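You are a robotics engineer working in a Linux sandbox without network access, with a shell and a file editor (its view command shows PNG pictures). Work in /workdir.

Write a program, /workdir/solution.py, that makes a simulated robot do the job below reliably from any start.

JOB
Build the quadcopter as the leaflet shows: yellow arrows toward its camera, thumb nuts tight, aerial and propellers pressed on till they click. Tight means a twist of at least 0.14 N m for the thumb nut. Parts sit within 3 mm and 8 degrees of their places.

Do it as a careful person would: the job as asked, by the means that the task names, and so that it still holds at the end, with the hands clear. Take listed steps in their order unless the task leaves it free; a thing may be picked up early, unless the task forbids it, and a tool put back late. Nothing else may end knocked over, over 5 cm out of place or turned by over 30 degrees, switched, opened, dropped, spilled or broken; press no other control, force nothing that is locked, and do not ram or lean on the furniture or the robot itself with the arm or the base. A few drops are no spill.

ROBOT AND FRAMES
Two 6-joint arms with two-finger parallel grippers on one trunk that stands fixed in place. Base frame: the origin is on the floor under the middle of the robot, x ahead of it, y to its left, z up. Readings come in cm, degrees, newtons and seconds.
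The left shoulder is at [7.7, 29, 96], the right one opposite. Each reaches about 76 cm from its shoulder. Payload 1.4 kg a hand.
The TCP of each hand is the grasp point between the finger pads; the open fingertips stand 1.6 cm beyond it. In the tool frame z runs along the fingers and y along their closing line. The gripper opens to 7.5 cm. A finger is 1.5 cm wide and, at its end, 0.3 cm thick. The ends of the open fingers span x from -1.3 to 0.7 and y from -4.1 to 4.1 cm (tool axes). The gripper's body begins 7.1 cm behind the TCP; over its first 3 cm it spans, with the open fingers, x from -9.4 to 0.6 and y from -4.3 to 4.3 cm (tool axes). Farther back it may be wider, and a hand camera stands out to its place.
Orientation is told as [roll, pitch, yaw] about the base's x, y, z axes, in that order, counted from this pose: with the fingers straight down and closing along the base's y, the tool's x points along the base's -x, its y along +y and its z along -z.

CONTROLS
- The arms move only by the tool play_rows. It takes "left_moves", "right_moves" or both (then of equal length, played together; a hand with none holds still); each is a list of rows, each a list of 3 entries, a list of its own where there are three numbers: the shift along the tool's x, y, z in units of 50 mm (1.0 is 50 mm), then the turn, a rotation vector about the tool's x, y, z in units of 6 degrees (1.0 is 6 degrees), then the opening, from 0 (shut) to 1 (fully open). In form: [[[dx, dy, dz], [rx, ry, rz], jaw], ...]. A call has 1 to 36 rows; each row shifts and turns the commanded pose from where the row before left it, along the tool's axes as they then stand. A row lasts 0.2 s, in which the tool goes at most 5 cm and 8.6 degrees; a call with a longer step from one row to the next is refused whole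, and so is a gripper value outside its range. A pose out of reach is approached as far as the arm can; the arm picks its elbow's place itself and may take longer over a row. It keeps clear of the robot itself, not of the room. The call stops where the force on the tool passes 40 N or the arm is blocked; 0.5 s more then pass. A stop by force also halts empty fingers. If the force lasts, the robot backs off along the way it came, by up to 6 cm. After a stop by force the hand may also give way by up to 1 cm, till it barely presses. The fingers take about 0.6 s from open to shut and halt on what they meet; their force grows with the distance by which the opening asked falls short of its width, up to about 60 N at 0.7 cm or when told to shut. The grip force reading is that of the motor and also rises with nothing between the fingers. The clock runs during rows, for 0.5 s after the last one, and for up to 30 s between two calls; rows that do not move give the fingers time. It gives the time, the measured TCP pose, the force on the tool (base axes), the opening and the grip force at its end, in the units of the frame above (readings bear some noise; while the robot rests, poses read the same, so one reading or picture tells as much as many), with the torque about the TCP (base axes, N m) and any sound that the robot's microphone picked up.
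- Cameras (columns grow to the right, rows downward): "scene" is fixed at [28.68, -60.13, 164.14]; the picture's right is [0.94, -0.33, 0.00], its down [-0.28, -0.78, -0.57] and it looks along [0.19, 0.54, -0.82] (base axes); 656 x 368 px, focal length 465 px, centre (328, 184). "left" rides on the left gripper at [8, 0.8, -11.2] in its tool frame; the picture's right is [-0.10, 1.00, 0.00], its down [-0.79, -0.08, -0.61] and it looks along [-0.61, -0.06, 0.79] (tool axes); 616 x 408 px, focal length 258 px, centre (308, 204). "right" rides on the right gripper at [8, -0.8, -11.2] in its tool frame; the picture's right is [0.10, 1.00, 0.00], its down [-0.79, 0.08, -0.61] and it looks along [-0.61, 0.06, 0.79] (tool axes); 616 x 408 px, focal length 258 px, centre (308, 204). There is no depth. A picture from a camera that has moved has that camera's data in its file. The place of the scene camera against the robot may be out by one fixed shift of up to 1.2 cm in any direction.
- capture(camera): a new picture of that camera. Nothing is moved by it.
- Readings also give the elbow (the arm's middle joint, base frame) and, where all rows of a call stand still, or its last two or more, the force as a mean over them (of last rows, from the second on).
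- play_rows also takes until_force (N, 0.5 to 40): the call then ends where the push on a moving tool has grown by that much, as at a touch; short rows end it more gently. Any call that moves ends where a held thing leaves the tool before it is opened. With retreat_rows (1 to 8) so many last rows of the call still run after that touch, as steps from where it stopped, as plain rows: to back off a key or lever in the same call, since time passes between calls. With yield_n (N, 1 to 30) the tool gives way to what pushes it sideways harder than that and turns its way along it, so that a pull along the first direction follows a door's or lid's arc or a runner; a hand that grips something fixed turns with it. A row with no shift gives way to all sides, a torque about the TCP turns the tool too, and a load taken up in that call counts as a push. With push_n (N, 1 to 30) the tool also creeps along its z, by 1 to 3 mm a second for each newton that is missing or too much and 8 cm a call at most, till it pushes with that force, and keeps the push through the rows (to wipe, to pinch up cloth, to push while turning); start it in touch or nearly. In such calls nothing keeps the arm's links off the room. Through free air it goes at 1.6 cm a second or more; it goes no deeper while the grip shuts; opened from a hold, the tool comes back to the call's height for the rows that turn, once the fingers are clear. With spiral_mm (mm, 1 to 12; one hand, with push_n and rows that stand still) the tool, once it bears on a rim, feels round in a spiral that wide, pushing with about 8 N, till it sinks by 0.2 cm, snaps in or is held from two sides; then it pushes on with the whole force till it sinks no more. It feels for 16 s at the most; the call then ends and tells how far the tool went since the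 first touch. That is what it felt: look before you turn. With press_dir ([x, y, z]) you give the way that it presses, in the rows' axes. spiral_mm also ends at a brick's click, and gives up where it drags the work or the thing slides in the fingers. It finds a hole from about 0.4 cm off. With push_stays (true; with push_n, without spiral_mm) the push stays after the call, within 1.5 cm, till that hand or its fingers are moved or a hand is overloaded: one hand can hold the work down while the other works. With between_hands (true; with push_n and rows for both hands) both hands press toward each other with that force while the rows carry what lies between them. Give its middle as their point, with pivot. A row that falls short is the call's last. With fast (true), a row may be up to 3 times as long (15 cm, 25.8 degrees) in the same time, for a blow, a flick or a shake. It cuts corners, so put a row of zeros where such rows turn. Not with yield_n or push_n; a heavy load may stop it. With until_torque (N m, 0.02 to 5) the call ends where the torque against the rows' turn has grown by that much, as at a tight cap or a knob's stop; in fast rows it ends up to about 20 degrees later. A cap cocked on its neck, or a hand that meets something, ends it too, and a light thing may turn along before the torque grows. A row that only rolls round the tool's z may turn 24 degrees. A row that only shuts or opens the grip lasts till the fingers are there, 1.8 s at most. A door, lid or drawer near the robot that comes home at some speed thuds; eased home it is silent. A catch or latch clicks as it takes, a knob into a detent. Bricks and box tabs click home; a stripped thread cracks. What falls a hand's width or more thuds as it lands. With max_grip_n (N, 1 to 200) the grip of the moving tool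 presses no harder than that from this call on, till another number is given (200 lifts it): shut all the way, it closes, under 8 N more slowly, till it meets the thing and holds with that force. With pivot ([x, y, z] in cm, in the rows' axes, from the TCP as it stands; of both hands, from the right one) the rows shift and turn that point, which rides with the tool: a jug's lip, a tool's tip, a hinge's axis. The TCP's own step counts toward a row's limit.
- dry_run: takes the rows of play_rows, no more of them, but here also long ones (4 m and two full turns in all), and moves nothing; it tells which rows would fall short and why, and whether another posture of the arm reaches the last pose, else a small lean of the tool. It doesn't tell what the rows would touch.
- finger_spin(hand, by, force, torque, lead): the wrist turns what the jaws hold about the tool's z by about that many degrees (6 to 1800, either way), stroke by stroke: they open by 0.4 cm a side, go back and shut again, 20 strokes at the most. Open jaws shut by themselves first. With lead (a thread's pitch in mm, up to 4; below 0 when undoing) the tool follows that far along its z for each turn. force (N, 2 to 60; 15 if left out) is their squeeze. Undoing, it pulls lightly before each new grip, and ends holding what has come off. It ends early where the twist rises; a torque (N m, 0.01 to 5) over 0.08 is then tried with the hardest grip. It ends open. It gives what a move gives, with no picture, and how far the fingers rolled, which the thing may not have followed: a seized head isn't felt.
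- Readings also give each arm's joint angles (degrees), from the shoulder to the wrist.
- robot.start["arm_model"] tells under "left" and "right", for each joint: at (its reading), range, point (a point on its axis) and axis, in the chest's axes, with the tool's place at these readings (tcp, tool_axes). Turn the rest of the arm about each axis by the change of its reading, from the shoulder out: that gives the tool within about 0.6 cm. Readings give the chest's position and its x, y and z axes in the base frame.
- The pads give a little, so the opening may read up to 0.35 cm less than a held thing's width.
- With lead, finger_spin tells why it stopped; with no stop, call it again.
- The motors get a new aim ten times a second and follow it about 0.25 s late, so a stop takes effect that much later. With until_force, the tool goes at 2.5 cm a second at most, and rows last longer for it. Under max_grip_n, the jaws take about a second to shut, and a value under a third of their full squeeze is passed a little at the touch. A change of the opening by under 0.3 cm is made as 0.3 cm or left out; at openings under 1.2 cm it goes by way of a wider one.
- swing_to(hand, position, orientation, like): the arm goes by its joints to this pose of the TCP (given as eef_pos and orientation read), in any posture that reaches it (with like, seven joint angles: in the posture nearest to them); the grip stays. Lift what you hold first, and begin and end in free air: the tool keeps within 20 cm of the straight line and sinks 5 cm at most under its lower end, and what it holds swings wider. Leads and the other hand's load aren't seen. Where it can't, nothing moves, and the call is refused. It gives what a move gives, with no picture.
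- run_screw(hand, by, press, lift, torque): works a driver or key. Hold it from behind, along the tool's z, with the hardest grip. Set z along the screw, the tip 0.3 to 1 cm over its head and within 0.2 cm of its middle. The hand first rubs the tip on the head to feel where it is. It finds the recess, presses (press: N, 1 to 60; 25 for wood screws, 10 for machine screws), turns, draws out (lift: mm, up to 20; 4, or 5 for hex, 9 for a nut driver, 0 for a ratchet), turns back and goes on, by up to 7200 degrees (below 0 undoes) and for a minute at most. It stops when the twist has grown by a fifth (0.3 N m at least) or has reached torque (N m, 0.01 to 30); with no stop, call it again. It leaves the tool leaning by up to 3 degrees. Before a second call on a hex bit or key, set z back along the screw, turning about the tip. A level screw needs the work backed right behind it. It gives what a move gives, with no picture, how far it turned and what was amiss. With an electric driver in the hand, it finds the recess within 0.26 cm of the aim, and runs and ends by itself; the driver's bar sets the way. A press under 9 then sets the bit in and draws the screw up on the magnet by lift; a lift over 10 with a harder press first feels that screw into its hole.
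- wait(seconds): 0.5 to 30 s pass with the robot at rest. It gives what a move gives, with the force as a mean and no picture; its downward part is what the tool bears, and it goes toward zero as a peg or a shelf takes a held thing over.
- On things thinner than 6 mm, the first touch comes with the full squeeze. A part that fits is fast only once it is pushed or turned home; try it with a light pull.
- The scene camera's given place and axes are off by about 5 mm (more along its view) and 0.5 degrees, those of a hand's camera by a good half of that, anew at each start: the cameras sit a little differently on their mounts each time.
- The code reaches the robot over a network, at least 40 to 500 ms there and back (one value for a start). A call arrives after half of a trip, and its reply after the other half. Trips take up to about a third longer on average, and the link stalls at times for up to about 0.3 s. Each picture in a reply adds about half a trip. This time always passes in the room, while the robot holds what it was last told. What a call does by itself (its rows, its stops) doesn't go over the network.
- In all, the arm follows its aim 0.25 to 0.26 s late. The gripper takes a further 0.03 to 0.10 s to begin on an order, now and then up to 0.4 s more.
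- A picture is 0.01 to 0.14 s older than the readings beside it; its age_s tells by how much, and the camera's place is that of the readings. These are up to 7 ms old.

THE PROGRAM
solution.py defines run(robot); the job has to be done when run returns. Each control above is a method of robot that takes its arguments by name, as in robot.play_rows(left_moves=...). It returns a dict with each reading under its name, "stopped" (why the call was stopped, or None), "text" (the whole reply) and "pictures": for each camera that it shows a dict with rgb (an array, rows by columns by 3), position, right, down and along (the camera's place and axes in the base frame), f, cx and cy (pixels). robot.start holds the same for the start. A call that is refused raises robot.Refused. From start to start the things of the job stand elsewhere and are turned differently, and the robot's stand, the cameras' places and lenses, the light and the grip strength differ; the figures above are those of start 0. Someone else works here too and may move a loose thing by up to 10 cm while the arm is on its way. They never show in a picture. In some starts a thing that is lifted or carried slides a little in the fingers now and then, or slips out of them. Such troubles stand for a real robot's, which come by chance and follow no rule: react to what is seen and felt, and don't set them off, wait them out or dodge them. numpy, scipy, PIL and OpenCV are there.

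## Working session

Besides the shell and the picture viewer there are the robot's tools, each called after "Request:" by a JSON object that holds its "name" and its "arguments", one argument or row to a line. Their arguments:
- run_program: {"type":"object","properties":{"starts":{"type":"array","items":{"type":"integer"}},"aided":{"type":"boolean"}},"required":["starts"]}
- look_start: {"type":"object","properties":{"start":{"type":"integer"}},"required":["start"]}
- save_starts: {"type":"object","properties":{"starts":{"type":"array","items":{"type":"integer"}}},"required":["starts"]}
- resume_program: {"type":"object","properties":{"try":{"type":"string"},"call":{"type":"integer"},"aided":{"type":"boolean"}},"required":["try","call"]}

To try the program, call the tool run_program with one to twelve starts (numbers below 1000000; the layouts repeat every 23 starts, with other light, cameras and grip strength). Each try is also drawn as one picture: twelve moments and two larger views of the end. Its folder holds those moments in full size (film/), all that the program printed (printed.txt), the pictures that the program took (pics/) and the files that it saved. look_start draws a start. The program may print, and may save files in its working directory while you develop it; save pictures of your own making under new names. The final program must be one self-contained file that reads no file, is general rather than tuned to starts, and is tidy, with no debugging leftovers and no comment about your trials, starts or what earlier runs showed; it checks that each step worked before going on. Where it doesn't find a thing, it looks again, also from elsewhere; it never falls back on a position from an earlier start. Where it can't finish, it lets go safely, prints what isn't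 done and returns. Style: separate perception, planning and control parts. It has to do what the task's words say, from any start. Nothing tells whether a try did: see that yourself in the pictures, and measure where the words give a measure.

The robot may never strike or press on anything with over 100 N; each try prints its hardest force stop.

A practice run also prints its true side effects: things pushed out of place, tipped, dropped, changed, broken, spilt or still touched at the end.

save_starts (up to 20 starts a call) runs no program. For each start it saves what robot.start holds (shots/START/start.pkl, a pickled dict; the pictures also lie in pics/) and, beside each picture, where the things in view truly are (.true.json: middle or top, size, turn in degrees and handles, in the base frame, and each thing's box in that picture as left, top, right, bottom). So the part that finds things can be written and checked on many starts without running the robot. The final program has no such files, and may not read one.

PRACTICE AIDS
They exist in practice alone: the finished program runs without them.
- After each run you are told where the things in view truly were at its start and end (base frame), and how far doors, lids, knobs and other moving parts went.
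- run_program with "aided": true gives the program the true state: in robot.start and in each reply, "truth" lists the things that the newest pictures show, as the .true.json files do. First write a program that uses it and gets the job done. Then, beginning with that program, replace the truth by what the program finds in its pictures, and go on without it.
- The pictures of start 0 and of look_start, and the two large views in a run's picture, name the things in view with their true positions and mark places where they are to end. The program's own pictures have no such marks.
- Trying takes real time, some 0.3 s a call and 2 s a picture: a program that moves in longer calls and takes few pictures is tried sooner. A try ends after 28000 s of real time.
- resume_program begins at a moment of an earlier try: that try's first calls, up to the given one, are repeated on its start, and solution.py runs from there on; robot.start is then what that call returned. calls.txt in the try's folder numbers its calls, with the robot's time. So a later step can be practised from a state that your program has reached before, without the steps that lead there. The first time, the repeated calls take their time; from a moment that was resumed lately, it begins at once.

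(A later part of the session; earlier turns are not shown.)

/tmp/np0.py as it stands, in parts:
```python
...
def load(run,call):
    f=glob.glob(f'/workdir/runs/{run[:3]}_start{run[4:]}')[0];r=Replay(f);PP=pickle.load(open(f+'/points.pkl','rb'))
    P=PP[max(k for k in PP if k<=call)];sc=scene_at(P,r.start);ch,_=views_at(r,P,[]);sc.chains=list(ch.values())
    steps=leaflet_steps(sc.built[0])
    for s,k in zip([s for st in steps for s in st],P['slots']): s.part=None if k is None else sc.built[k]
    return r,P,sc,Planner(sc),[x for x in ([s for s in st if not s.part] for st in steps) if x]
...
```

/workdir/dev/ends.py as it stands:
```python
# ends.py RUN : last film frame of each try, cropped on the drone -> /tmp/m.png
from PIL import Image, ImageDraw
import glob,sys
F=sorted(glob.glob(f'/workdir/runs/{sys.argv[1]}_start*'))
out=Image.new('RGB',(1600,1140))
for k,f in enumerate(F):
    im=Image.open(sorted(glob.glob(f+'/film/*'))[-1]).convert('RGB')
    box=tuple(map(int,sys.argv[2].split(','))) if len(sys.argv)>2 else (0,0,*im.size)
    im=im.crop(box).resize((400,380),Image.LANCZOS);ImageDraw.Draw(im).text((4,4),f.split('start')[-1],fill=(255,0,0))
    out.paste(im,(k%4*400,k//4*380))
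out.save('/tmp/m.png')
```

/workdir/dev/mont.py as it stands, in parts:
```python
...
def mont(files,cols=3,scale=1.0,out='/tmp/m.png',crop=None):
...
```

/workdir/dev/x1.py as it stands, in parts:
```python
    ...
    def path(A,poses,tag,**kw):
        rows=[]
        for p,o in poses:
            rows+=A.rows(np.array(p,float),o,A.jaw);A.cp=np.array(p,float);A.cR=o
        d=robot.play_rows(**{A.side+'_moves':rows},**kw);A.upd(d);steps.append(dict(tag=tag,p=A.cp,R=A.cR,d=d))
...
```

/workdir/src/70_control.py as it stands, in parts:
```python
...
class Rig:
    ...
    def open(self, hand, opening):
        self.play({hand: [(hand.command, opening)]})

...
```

```bash
cd /workdir; cp solution.py hist/final_027.py; python3 dev/ends.py 027 230,70,470,298; ls runs/027_start110 runs/027_start110/film; head -5 runs/027_start110/calls.txt | cut -c1-300; ls runs/027_start110/pics | head -5; ls runs/027_start110/pics | wc -l
```

```text
runs/027_start110:
calls.txt
film
film.png
pics
printed.txt
solution.py

runs/027_start110/film:
00_0s.png
01_46s.png
02_150s.png
03_235s.png
04_364s.png
05_564s.png
06_875s.png
07_1086s.png
08_1348s.png
09_1666s.png
10_2174s.png
11_2580s.png
1 3.6 s play_rows
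2 4.0 s capture
3 4.7 s capture
4 7.2 s play_rows
5 7.7 s capture
000_left.json
000_left.png
000_right.json
000_right.png
000_scene.json
1146
```

View /tmp/m.png

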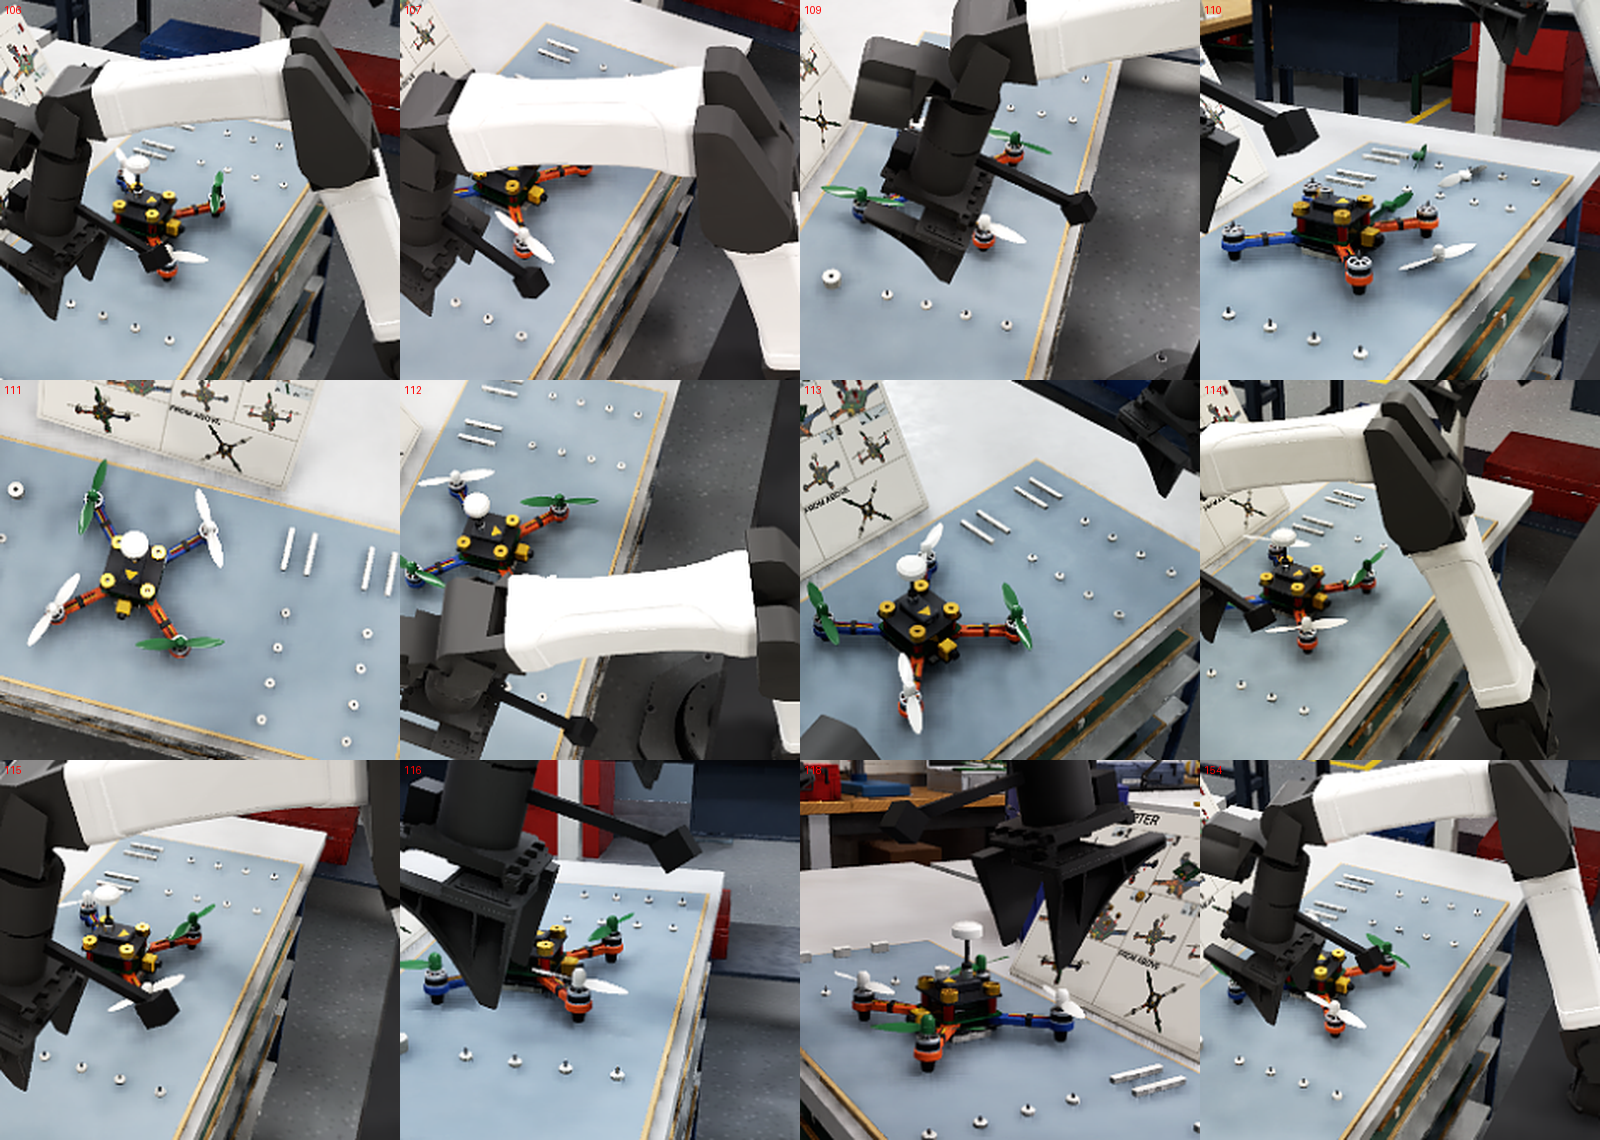

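View /workdir/runs/027_start110/film.png

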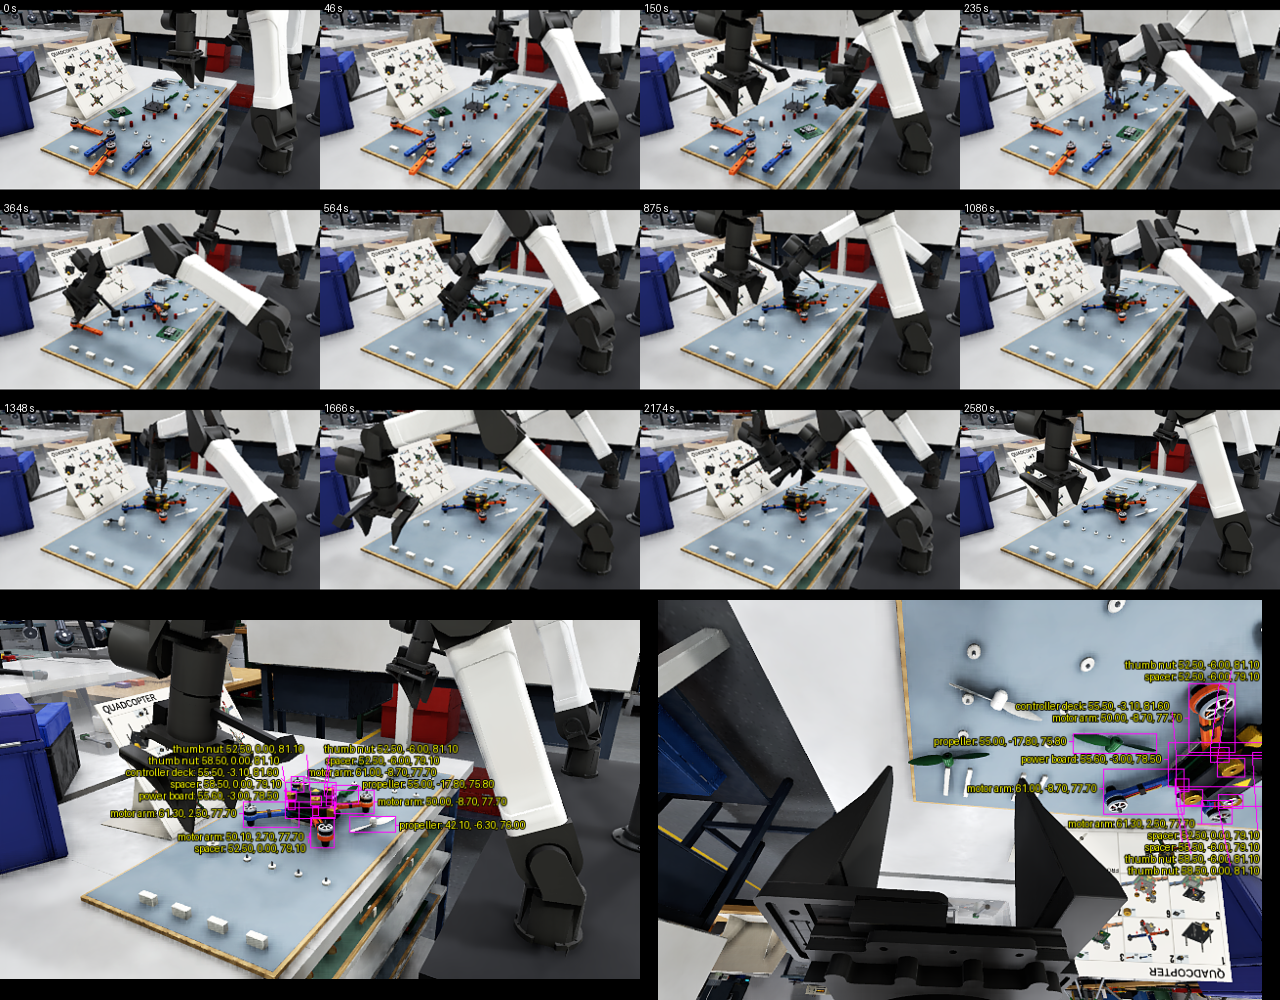

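```bash
cd /workdir; cat dev/mont.py | head -20; for s in 106 107 109 111 112 113 114 115 116 118 154; do ls runs/027_start$s/pics/*.png | tail -1; done | tr '\n' ' '; grep -v -E "play_rows$|capture$" runs/027_start110/calls.txt | head -20; grep -v -E "play_rows$|capture$" runs/027_start107/calls.txt | head -20; cat runs/027_start110/pics/$(ls runs/027_start110/pics | grep json | sed -n 100p); python3 -c "
from PIL import Image
print(Image.open('/workdir/runs/027_start109/film.png').size)"
```

```text
import sys,cv2,numpy as np,glob,os
def mont(files,cols=3,scale=1.0,out='/tmp/m.png',crop=None):
    ims=[]
    for f in files:
        im=cv2.imread(f) if isinstance(f,str) else f
        if crop: im=im[crop[1]:crop[3],crop[0]:crop[2]]
        im=cv2.resize(im,None,fx=scale,fy=scale,interpolation=cv2.INTER_CUBIC if scale>1 else cv2.INTER_AREA)
        if isinstance(f,str): cv2.putText(im,os.path.basename(f)[:-4],(3,14),0,0.5,(0,255,255),1)
        ims.append(im)
    h=max(i.shape[0] for i in ims);w=max(i.shape[1] for i in ims)
    ims=[np.pad(i,((0,h-i.shape[0]),(0,w-i.shape[1]),(0,0))) for i in ims]
    while len(ims)%cols: ims.append(np.zeros_like(ims[0]))
    cv2.imwrite(out,np.vstack([np.hstack(ims[i:i+cols]) for i in range(0,len(ims),cols)]))
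if __name__=='__main__':
    a=sys.argv[1:];cols=int(a[0]);sc=float(a[1]);crop=None
    if ',' in a[2]: crop=[int(x) for x in a[2].split(',')];a=a[1:]
    mont(a[2:],cols,sc,crop=crop)
runs/027_start106/pics/998_right.png runs/027_start107/pics/999_left.png runs/027_start109/pics/999_right.png runs/027_start111/pics/994_right.png runs/027_start112/pics/998_right.png runs/027_start113/pics/999_right.png runs/027_start114/pics/993_right.png runs/027_start115/pics/988_right.png runs/027_start116/pics/998_right.png runs/027_start118/pics/996_right.png runs/027_start154/pics/999_right.png 914 1517.5 s swing_to
{"position": [40.94, 28.91, 99.75], "right": [0.2911, 0.9532, 0.0818], "down": [0.4833, -0.2204, 0.8473], "along": [0.8256, -0.2071, -0.5247], "f": 257.5, "cx": 308.0, "cy": 204.0, "age_s": 0.035}(1280, 1000)
```

```bash
cd /workdir; awk '$2>1470 && $2<1570' runs/027_start110/calls.txt | tr '\n' ';' | sed 's/ s /:/g; s/play_rows/P/g; s/capture/C/g'; echo; ls runs/027_start110/pics/*.png | xargs -n1 basename | sort -n | awk -F_ '$1>=885 && $1<=935' | tr '\n' ' '
```

```text
671 1471.9:P;672 1473.5:P;673 1473.9:C;674 1474.6:C;675 1477.8:P;676 1479.1:P;677 1479.6:C;678 1480.2:C;679 1483.5:P;680 1485.1:P;681 1485.5:C;682 1486.2:C;683 1489.9:P;684 1491.7:P;685 1492.1:C;686 1492.8:C;687 1498.3:P;688 1498.7:C;689 1501.9:P;690 1502.4:C;691 1504.8:P;692 1506.2:P;693 1507.4:P;694 1508.7:P;695 1510.7:P;696 1512.5:P;697 1512.9:C;698 1518.3:P;699 1518.7:C;700 1519.4:C;701 1527.0:P;702 1527.5:C;703 1528.1:C;704 1535.3:P;705 1535.8:C;706 1536.4:C;707 1550.4:P;708 1550.8:C;709 1551.5:C;710 1554.1:P;711 1554.6:C;712 1555.2:C;713 1558.4:P;714 1558.9:C;715 1559.5:C;716 1565.2:P;717 1565.6:C;718 1566.2:C;
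886_left.png 887_right.png 889_left.png 890_right.png 892_left.png 893_right.png 895_left.png 896_right.png 898_left.png 899_right.png 901_left.png 902_right.png 904_left.png 905_right.png 907_left.png 908_right.png 910_left.png 911_right.png 913_left.png 914_right.png 916_left.png 917_right.png 920_left.png 921_right.png 923_left.png 924_right.png 926_left.png 927_right.png 929_left.png 930_right.png 932_left.png 933_right.png 935_left.png 
```

```bash
cd /workdir; awk '$2>1400 && $2<1475' runs/027_start110/calls.txt | tr '\n' ';' | sed 's/ s /:/g; s/play_rows/P/g; s/capture/C/g'; echo; cd runs/027_start110/pics; ls | grep png | awk -F_ '$1>=680 && $1<=712' | tr '\n' ' '; python3 ../../../dev/mont.py 3 0.85 $(ls | grep png | awk -F_ '$1>=685 && $1<=703')
```

```text
648 1402.7:P;649 1410.8:P;650 1419.0:P;651 1427.2:P;652 1435.3:P;653 1437.7:P;654 1439.0:P;655 1440.6:P;656 1442.3:P;657 1443.7:P;658 1445.4:P;659 1447.0:P;660 1449.0:P;661 1449.4:C;662 1456.2:P;663 1456.6:C;664 1458.5:P;665 1459.0:C;666 1460.6:P;667 1462.3:P;668 1464.3:P;669 1466.0:P;670 1466.5:C;671 1471.9:P;672 1473.5:P;673 1473.9:C;674 1474.6:C;
680_left.png 681_right.png 683_left.png 684_right.png 693_left.png 694_right.png 698_left.png 
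```

View /tmp/m.png

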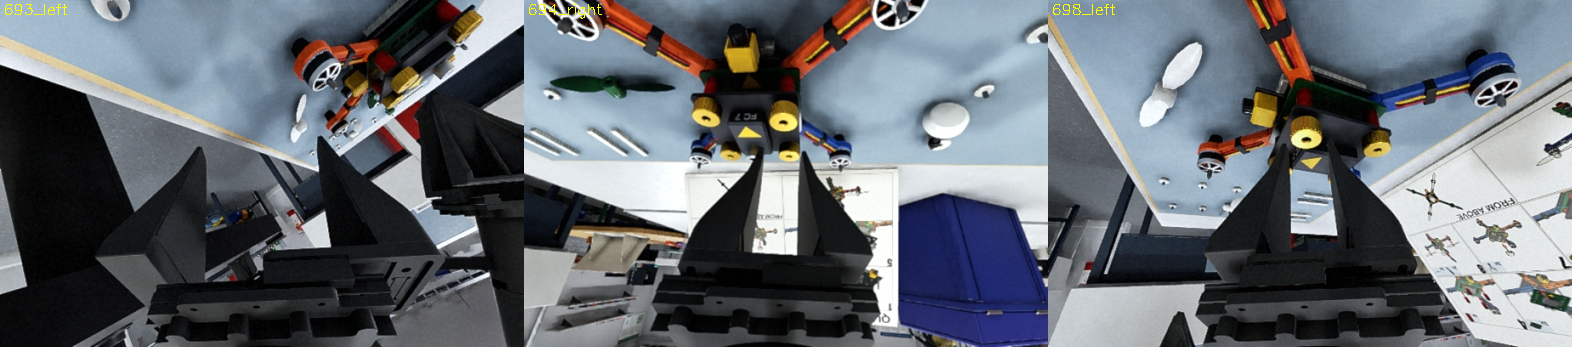

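```bash
cd /workdir; cat > /tmp/pc.py <<'EOF'
import sys,glob,os,json,cv2
sys.path.insert(0,'/workdir/dev');from mont import mont
def pics(run):
    d=f'/workdir/runs/{run[:3]}_start{run[4:]}'
    calls=[l.split() for l in open(d+'/calls.txt')];caps=[(int(c[0]),float(c[1])) for c in calls if c[3]=='capture']
    fs=sorted((f for f in glob.glob(d+'/pics/*.png') if int(os.path.basename(f).split('_')[0])>0),key=lambda f:int(os.path.basename(f).split('_')[0]))
    assert len(fs)==len(caps),(len(fs),len(caps))
    return [(c,t,f) for (c,t),f in zip(caps,fs)]
if __name__=='__main__':
    run,a,b=sys.argv[1],float(sys.argv[2]),float(sys.argv[3]);ims=[]
    for c,t,f in pics(run):
        if a<=t<=b:
            im=cv2.imread(f);j=json.load(open(f[:-3]+'json'));cv2.putText(im,'#%d %.0fs %s'%(c,t,f.split('_')[-1][:-4]),(3,22),0,0.8,(0,255,255),2);ims.append(im);print(c,t,os.path.basename(f),j['position'])
    mont(ims,int(sys.argv[4]),float(sys.argv[5]))
EOF
python3 /tmp/pc.py 027_110 1455 1529 4 0.72
```

```text
663 1456.6 722_left.png [59.47, 16.45, 94.78]
665 1459.0 724_left.png [60.21, 16.75, 92.98]
670 1466.5 729_left.png [60.97, 17.34, 94.5]
673 1473.9 732_left.png [57.43, 11.07, 89.65]
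674 1474.6 733_right.png [36.01, -9.97, 91.6]
677 1479.6 736_left.png [55.46, 11.57, 89.83]
678 1480.2 737_right.png [35.87, -12.54, 88.25]
681 1485.5 740_left.png [55.45, 11.41, 89.41]
682 1486.2 741_right.png [40.12, -16.19, 88.88]
685 1492.1 744_left.png [55.62, 11.13, 91.92]
686 1492.8 745_right.png [37.96, -9.92, 90.44]
688 1498.7 747_left.png [32.4, -2.78, 81.89]
690 1502.4 749_left.png [28.7, 8.38, 80.44]
697 1512.9 757_left.png [29.21, 7.77, 84.02]
699 1518.7 759_left.png [25.07, 7.34, 90.02]
700 1519.4 760_right.png [45.51, -18.46, 86.97]
702 1527.5 762_left.png [55.13, 12.7, 89.54]
703 1528.1 763_right.png [23.18, -15.37, 89.27]
```

View /tmp/m.png

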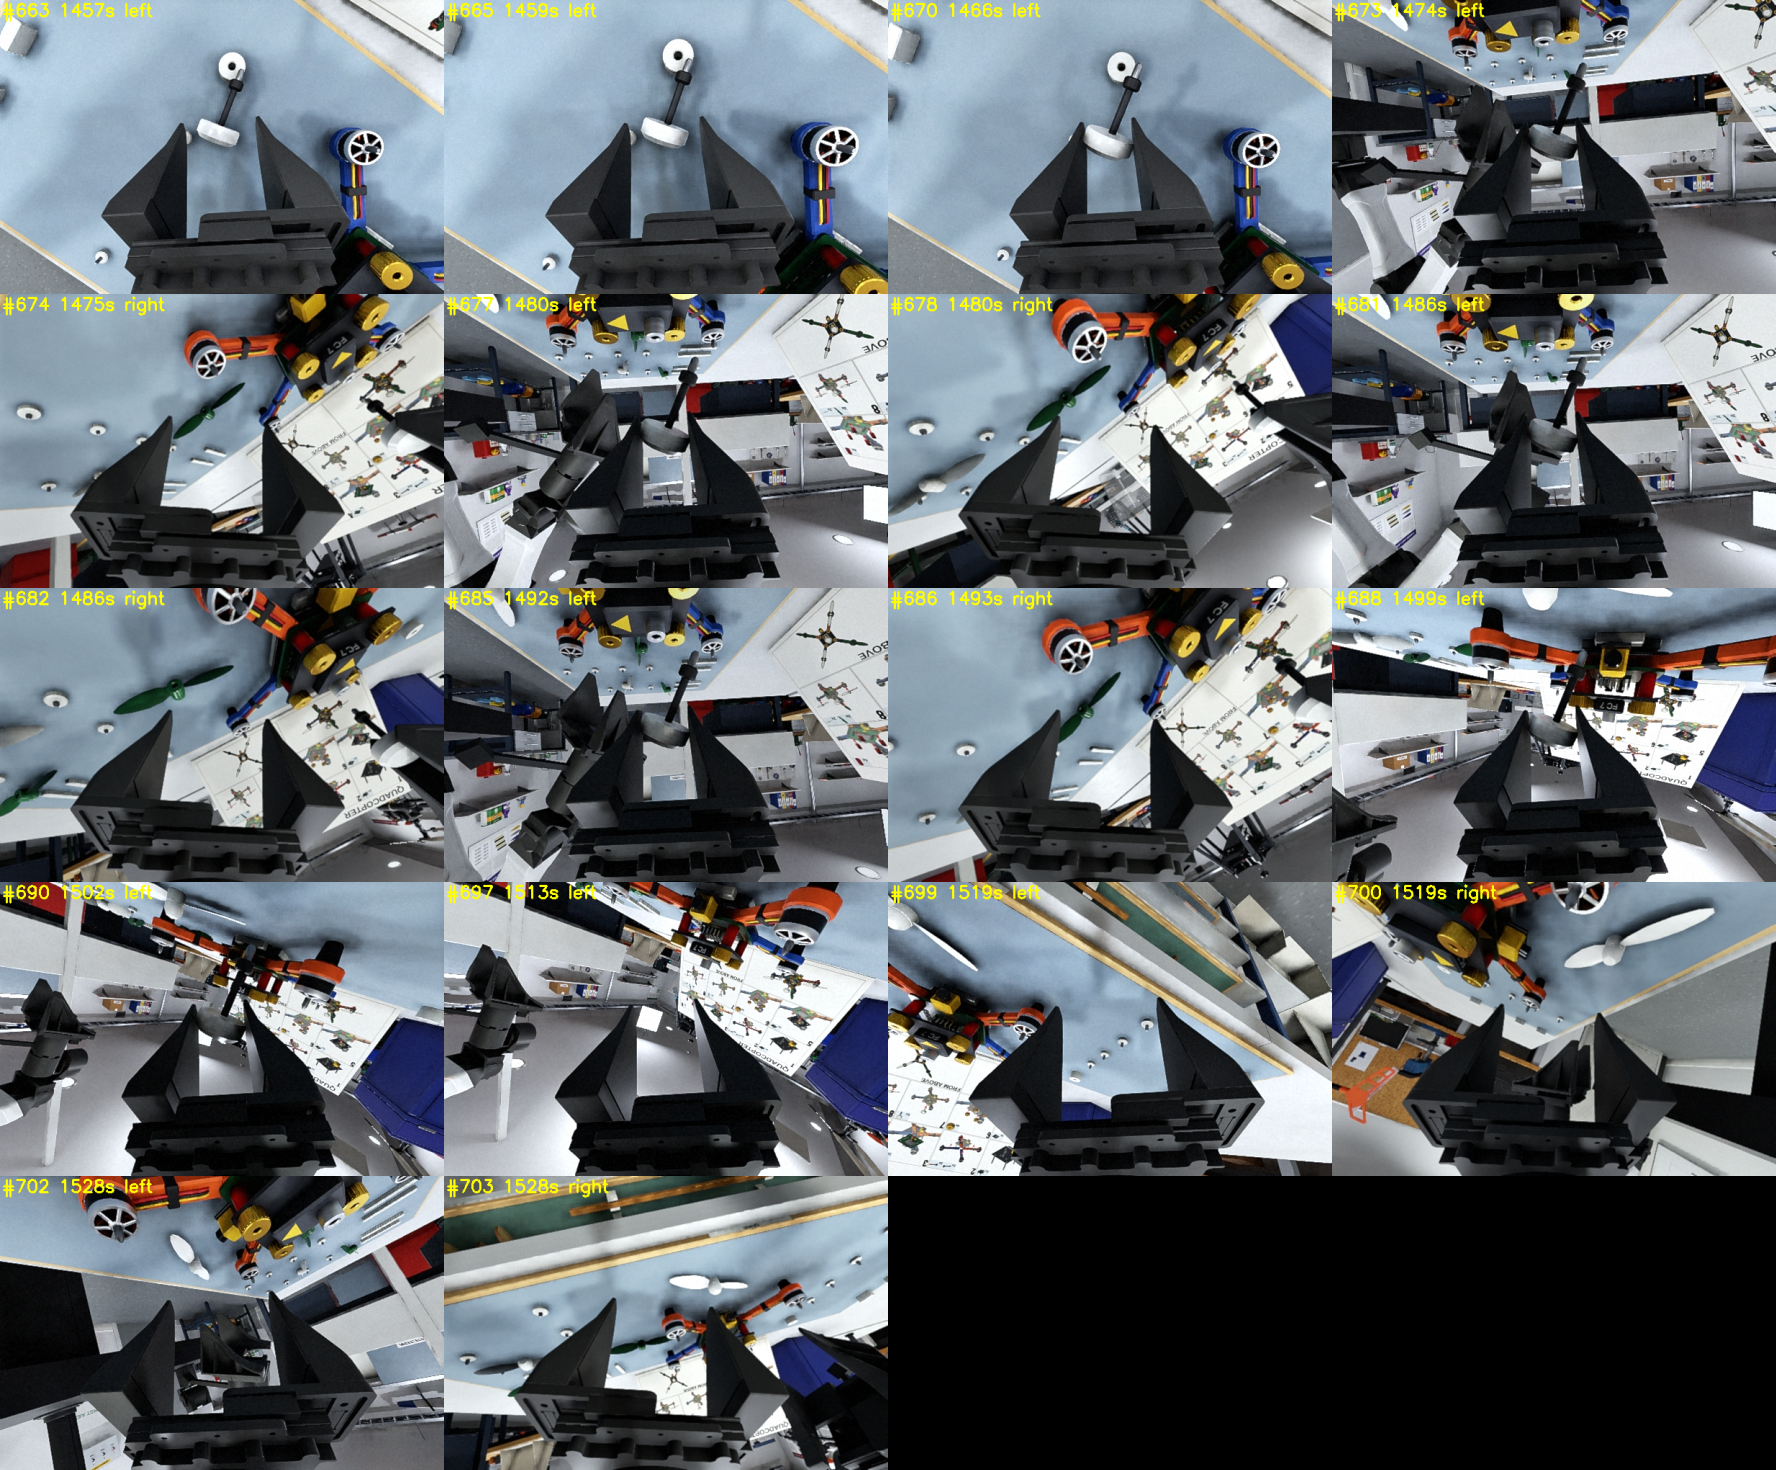

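```bash
cd /workdir; awk '$2>1440 && $2<1560' runs/027_start107/calls.txt | tr '\n' ';' | sed 's/ s /:/g; s/play_rows/P/g; s/capture/C/g'; echo
```

```text
862 1442.5:P;863 1443.5:P;864 1443.6:C;865 1443.7:C;866 1446.5:P;867 1447.5:P;868 1447.5:C;869 1447.7:C;870 1452.2:P;871 1452.2:C;872 1454.6:P;873 1454.7:C;874 1456.7:P;875 1457.7:P;876 1458.5:P;877 1459.5:P;878 1461.1:P;879 1462.5:P;880 1462.5:C;881 1466.1:P;882 1466.2:C;883 1466.3:C;884 1472.4:P;885 1478.0:P;886 1478.0:C;887 1478.1:C;888 1485.6:P;889 1485.7:C;890 1487.2:P;891 1487.2:C;892 1488.3:P;893 1489.9:P;894 1490.9:P;895 1492.5:P;896 1493.8:P;897 1493.9:C;898 1498.8:P;899 1500.0:P;900 1500.1:C;901 1500.2:C;902 1502.3:P;903 1502.4:C;904 1502.5:C;905 1504.5:P;906 1505.5:P;907 1507.0:P;908 1508.2:P;909 1508.3:C;910 1508.4:C;911 1511.8:P;912 1514.8:P;913 1516.7:P;914 1517.5:swing_to;915 1518.3:P;916 1519.6:P;917 1521.2:P;918 1527.0:P;919 1527.1:C;920 1528.4:P;921 1528.4:C;922 1529.7:P;923 1531.3:P;924 1532.3:P;925 1533.3:P;926 1534.8:P;927 1536.2:P;928 1536.3:C;929 1538.9:P;930 1539.7:P;931 1540.7:P;932 1542.3:P;933 1546.6:P;934 1546.7:C;935 1546.8:C;936 1553.6:P;937 1553.7:C;938 1553.8:C;939 1559.9:P;940 1559.9:C;
```

View /workdir/runs/027_start107/film.png

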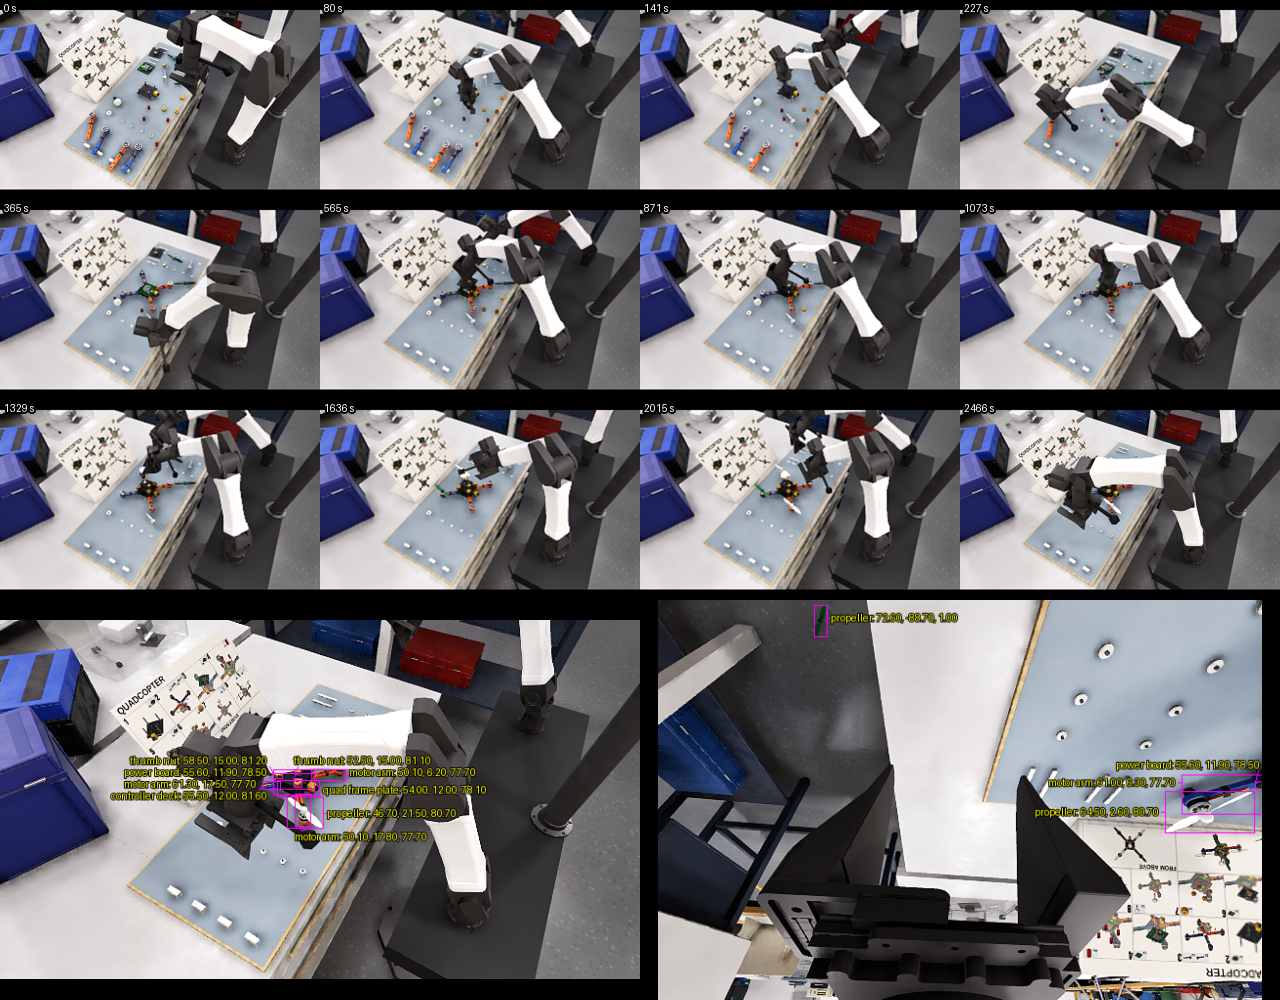

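```bash
cd /workdir; awk '$2>1560 && $2<1850' runs/027_start107/calls.txt | tr '\n' ';' | sed 's/ s /:/g; s/play_rows/P/g; s/capture/C/g' | cut -c1-3000; echo; python3 /tmp/pc.py 027_107 1485 1575 5 0.6
```

```text
942 1564.4:P;943 1564.5:C;944 1564.6:C;945 1566.6:P;946 1566.7:C;947 1566.8:C;948 1569.5:P;949 1569.5:C;950 1569.6:C;951 1573.7:P;952 1573.8:C;953 1573.9:C;954 1578.5:P;955 1578.6:C;956 1578.7:C;957 1581.8:P;958 1581.8:C;959 1582.0:C;960 1584.2:P;961 1584.3:C;962 1584.4:C;963 1586.6:P;964 1586.7:C;965 1586.8:C;966 1589.5:P;967 1589.5:C;968 1589.6:C;969 1594.9:P;970 1594.9:C;971 1595.0:C;972 1599.7:P;973 1599.8:C;974 1599.9:C;975 1602.5:P;976 1602.6:C;977 1602.7:C;978 1614.2:P;979 1614.3:C;980 1614.4:C;981 1622.1:P;982 1622.1:C;983 1622.2:C;984 1628.5:P;985 1628.6:C;986 1628.7:C;987 1636.2:P;988 1636.2:C;989 1636.3:C;990 1646.2:P;991 1646.3:C;992 1649.2:P;993 1649.2:C;994 1649.3:C;995 1655.2:P;996 1655.3:C;997 1655.4:C;998 1659.8:P;999 1659.9:C;1000 1660.0:C;1001 1666.1:P;1002 1666.2:C;1003 1666.3:C;1004 1668.3:P;1005 1668.4:C;1006 1668.5:C;1007 1670.9:P;1008 1671.0:C;1009 1671.1:C;1010 1676.4:P;1011 1676.4:C;1012 1676.6:C;1013 1680.6:P;1014 1680.7:C;1015 1680.8:C;1016 1683.5:P;1017 1683.6:C;1018 1683.7:C;1019 1686.1:P;1020 1686.2:C;1021 1686.3:C;1022 1688.4:P;1023 1688.4:C;1024 1688.5:C;1025 1691.0:P;1026 1691.1:C;1027 1691.2:C;1028 1695.8:P;1029 1695.9:C;1030 1696.0:C;1031 1700.1:P;1032 1700.1:C;1033 1700.2:C;1034 1702.5:P;1035 1702.6:C;1036 1702.7:C;1037 1715.0:P;1038 1715.0:C;1039 1715.1:C;1040 1720.0:P;1041 1720.1:C;1042 1720.2:C;1043 1725.1:P;1044 1725.2:C;1045 1725.2:C;1046 1732.5:P;1047 1732.6:C;1048 1732.7:C;1049 1744.4:P;1050 1744.5:C;1051 1746.5:P;1052 1746.5:C;1053 1748.2:P;1054 1749.4:P;1055 1752.2:P;1056 1753.6:P;1057 1753.6:C;1058 1759.0:P;1059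 1759.1:C;1060 1760.8:P;1061 1761.7:P;1062 1762.5:P;1063 1763.5:P;1064 1765.1:P;1065 1765.2:C;1066 1770.2:P;1067 1770.3:C;1068 1771.7:P;1069 1771.8:C;1070 1773.4:P;1071 1775.0:P;1072 1776.4:P;1073 1776.5:C;1074 1780.2:P;1075 1781.4:P;1076 1781.5:C;1077 1781.6:C;1078 1783.4:P;1079 1783.5:C;1080 1783.7:C;1081 1785.2:P;1082 1786.8:P;1083 1788.4:P;1084 1788.4:C;1085 1788.5:C;1086 1792.1:P;1087 1795.1:P;1088 1795.8:P;1089 1796.8:P;1090 1798.4:P;1091 1801.5:P;1092 1801.5:C;1093 1801.7:C;1094 1804.0:P;1095 1804.0:C;1096 1804.2:C;1097 1806.6:P;1098 1806.7:C;1099 1806.8:C;1100 1812.8:P;1101 1812.9:C;1102 1813.0:C;1103 1816.3:P;1104 1816.3:C;1105 1816.5:C;1106 1819.1:P;1107 1819.2:C;1108 1819.3:C;1109 1821.9:P;1110 1822.0:C;1111 1822.1:C;1112 1824.4:P;1113 1824.4:C;1114 1824.5:C;1115 1827.4:P;1116 1827.5:C;1117 1827.6:C;1118 1832.5:P;1119 1832.5:C;1120 1832.6:C;1121 1837.7:P;1122 1837.8:C;1123 1838.0:C;1124 1840.8:P;1125 1840.9:C;1126 1841.0:C;

889 1485.7 947_left.png [45.66, 25.91, 83.97]
891 1487.2 949_left.png [45.75, 25.88, 81.21]
897 1493.9 955_left.png [45.69, 24.87, 82.22]
900 1500.1 958_left.png [50.75, 6.52, 86.25]
901 1500.2 959_right.png [60.16, -25.18, 89.07]
903 1502.4 961_left.png [50.45, 6.59, 85.56]
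904 1502.5 962_right.png [60.16, -25.17, 89.07]
909 1508.3 967_left.png [50.24, 6.29, 84.17]
910 1508.4 968_right.png [60.17, -25.02, 89.09]
919 1527.1 977_right.png [53.95, -17.82, 93.72]
921 1528.4 979_right.png [54.27, -17.57, 92.42]
928 1536.3 986_right.png [54.13, -18.41, 93.54]
934 1546.7 992_left.png [19.73, 48.58, 108.93]
935 1546.8 993_right.png [39.96, -4.86, 86.42]
937 1553.7 996_left.png [57.73, 4.49, 91.29]
938 1553.8 997_right.png [62.15, -34.62, 90.75]
940 1559.9 999_left.png [45.27, 7.28, 91.69]
941 1560.0 1000_right.png [40.42, -28.32, 88.78]
943 1564.5 1002_left.png [52.05, 52.93, 99.65]
944 1564.6 1003_right.png [43.42, -24.44, 100.79]
946 1566.7 1005_left.png [47.47, 56.94, 97.61]
947 1566.8 1006_right.png [36.91, -24.11, 99.41]
949 1569.5 1008_left.png [45.9, 57.89, 99.48]
950 1569.6 1009_right.png [25.05, 2.69, 100.35]
952 1573.8 1011_left.png [24.08, 57.05, 95.33]
953 1573.9 1012_right.png [47.7, -5.05, 103.3]
```

View /tmp/m.png

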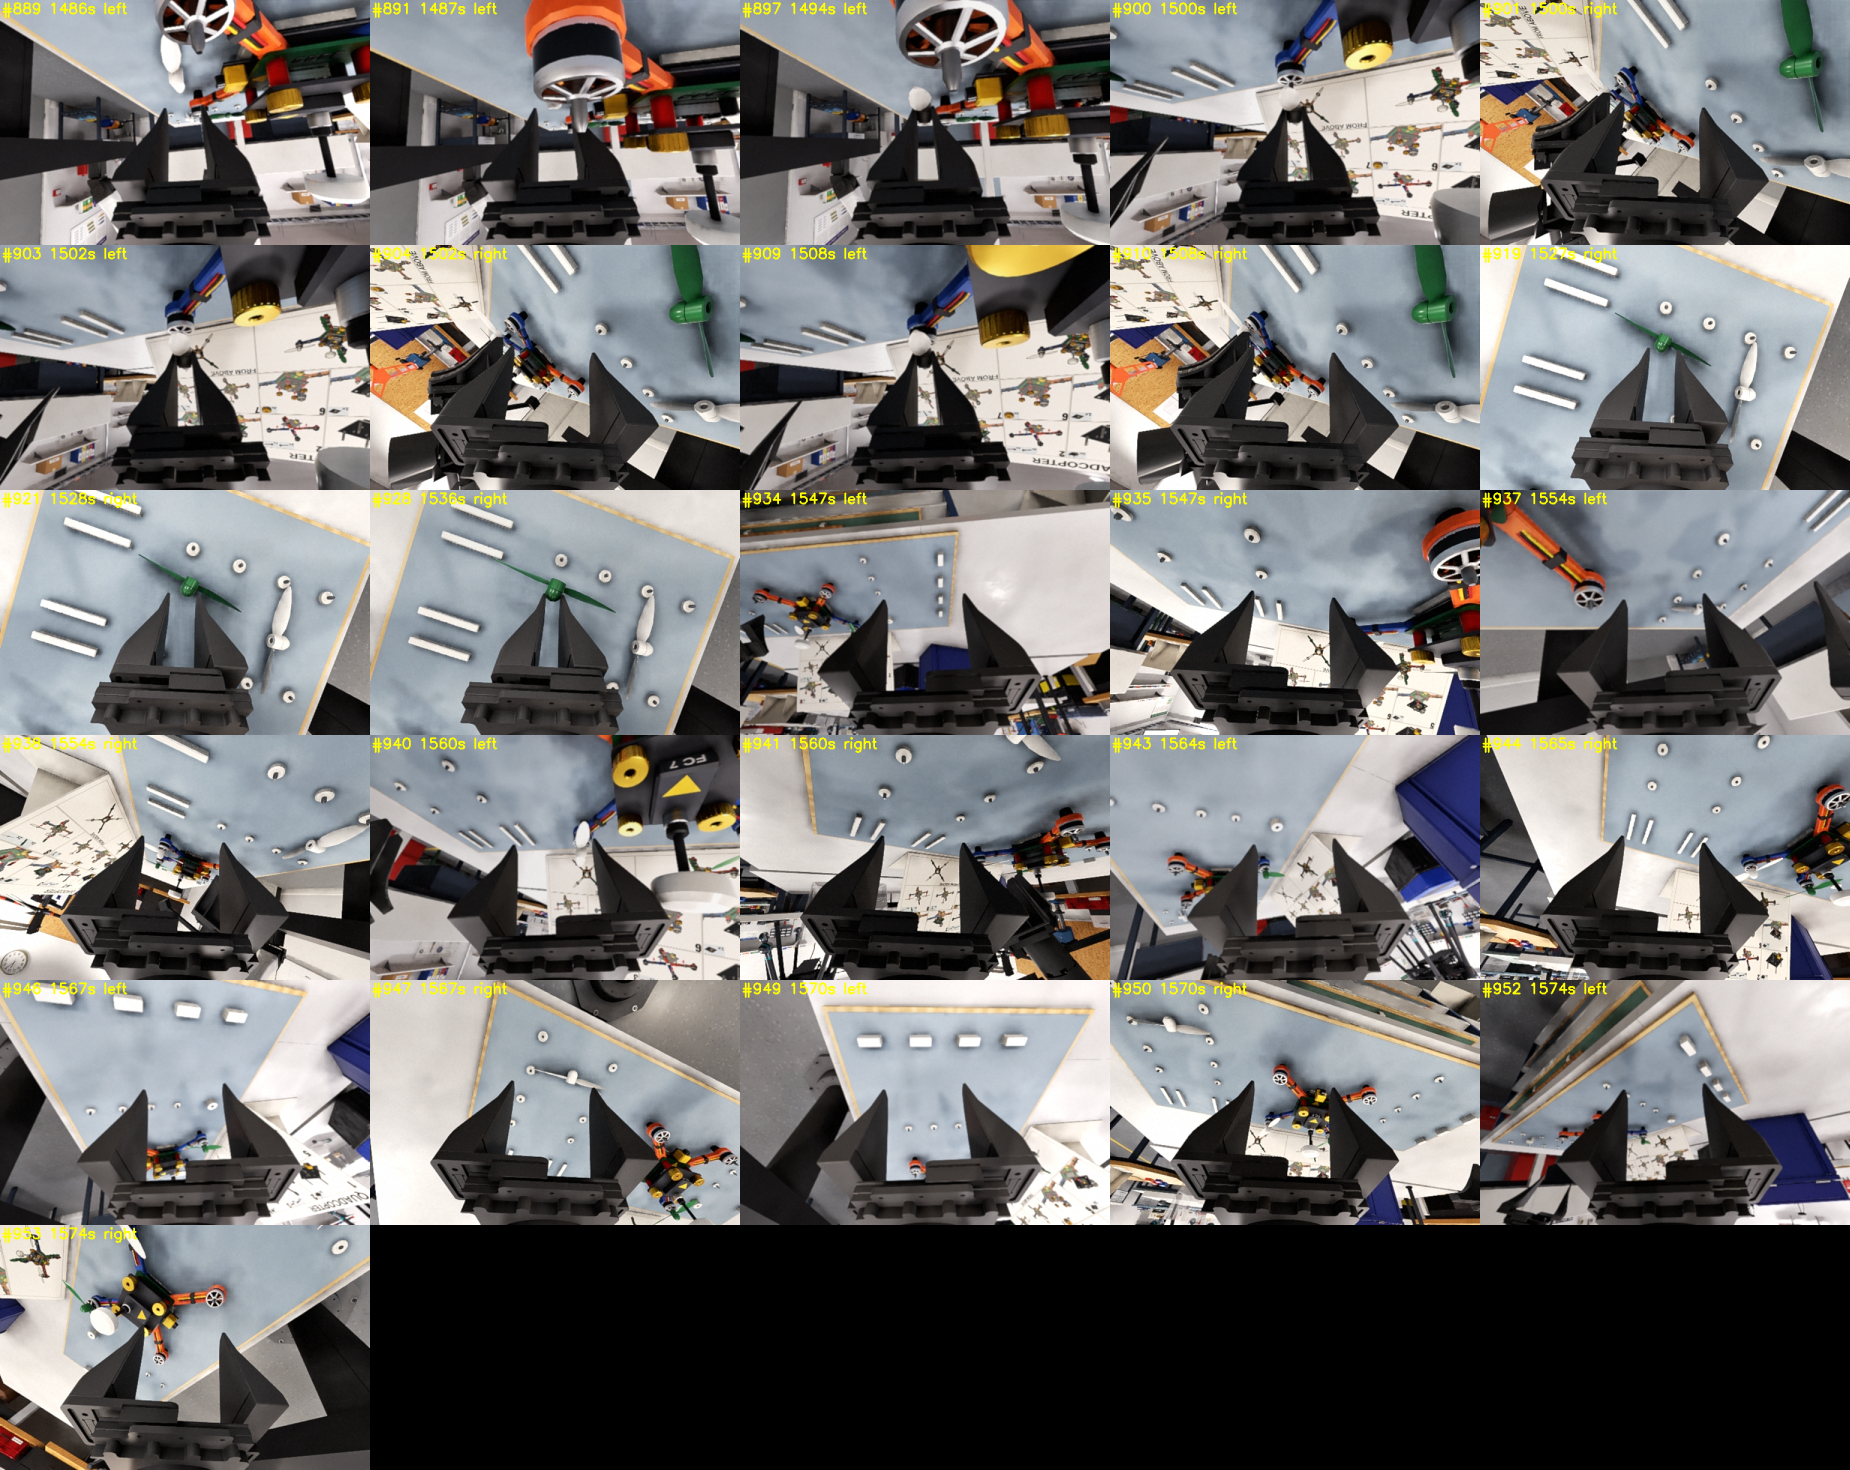

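```bash
cd /workdir; grep -n "def done" -B2 -A4 src/20_parts.py src/*.py | head -12; cmp solution.py runs/027_start118/solution.py && echo same; python3 - <<'EOF'
import cv2,numpy as np
ims=[]
for s in (106,154,109,111,112,113,114,115,116,118):
    im=cv2.imread(f'/workdir/runs/027_start{s}/film.png')[600:1000,640:1280].copy();cv2.putText(im,str(s),(22,24),0,0.9,(0,0,255),2);ims.append(im)
ims+= [np.zeros_like(ims[0])]*2
cv2.imwrite('/tmp/m.png',np.vstack([np.hstack(ims[i:i+3]) for i in range(0,12,3)]))
EOF
```

```text
src/20_parts.py-217-
src/20_parts.py-218-    @property
src/20_parts.py:219:    def done(self):
src/20_parts.py-220-        return self.part is not None and (self.fast or not (self.kind is NUT or self.kind.push))
src/20_parts.py-221-
src/20_parts.py-222-    @property
src/20_parts.py-223-    def goal(self):
--
src/20_parts.py-217-
src/20_parts.py-218-    @property
src/20_parts.py:219:    def done(self):
src/20_parts.py-220-        return self.part is not None and (self.fast or not (self.kind is NUT or self.kind.push))
same
```

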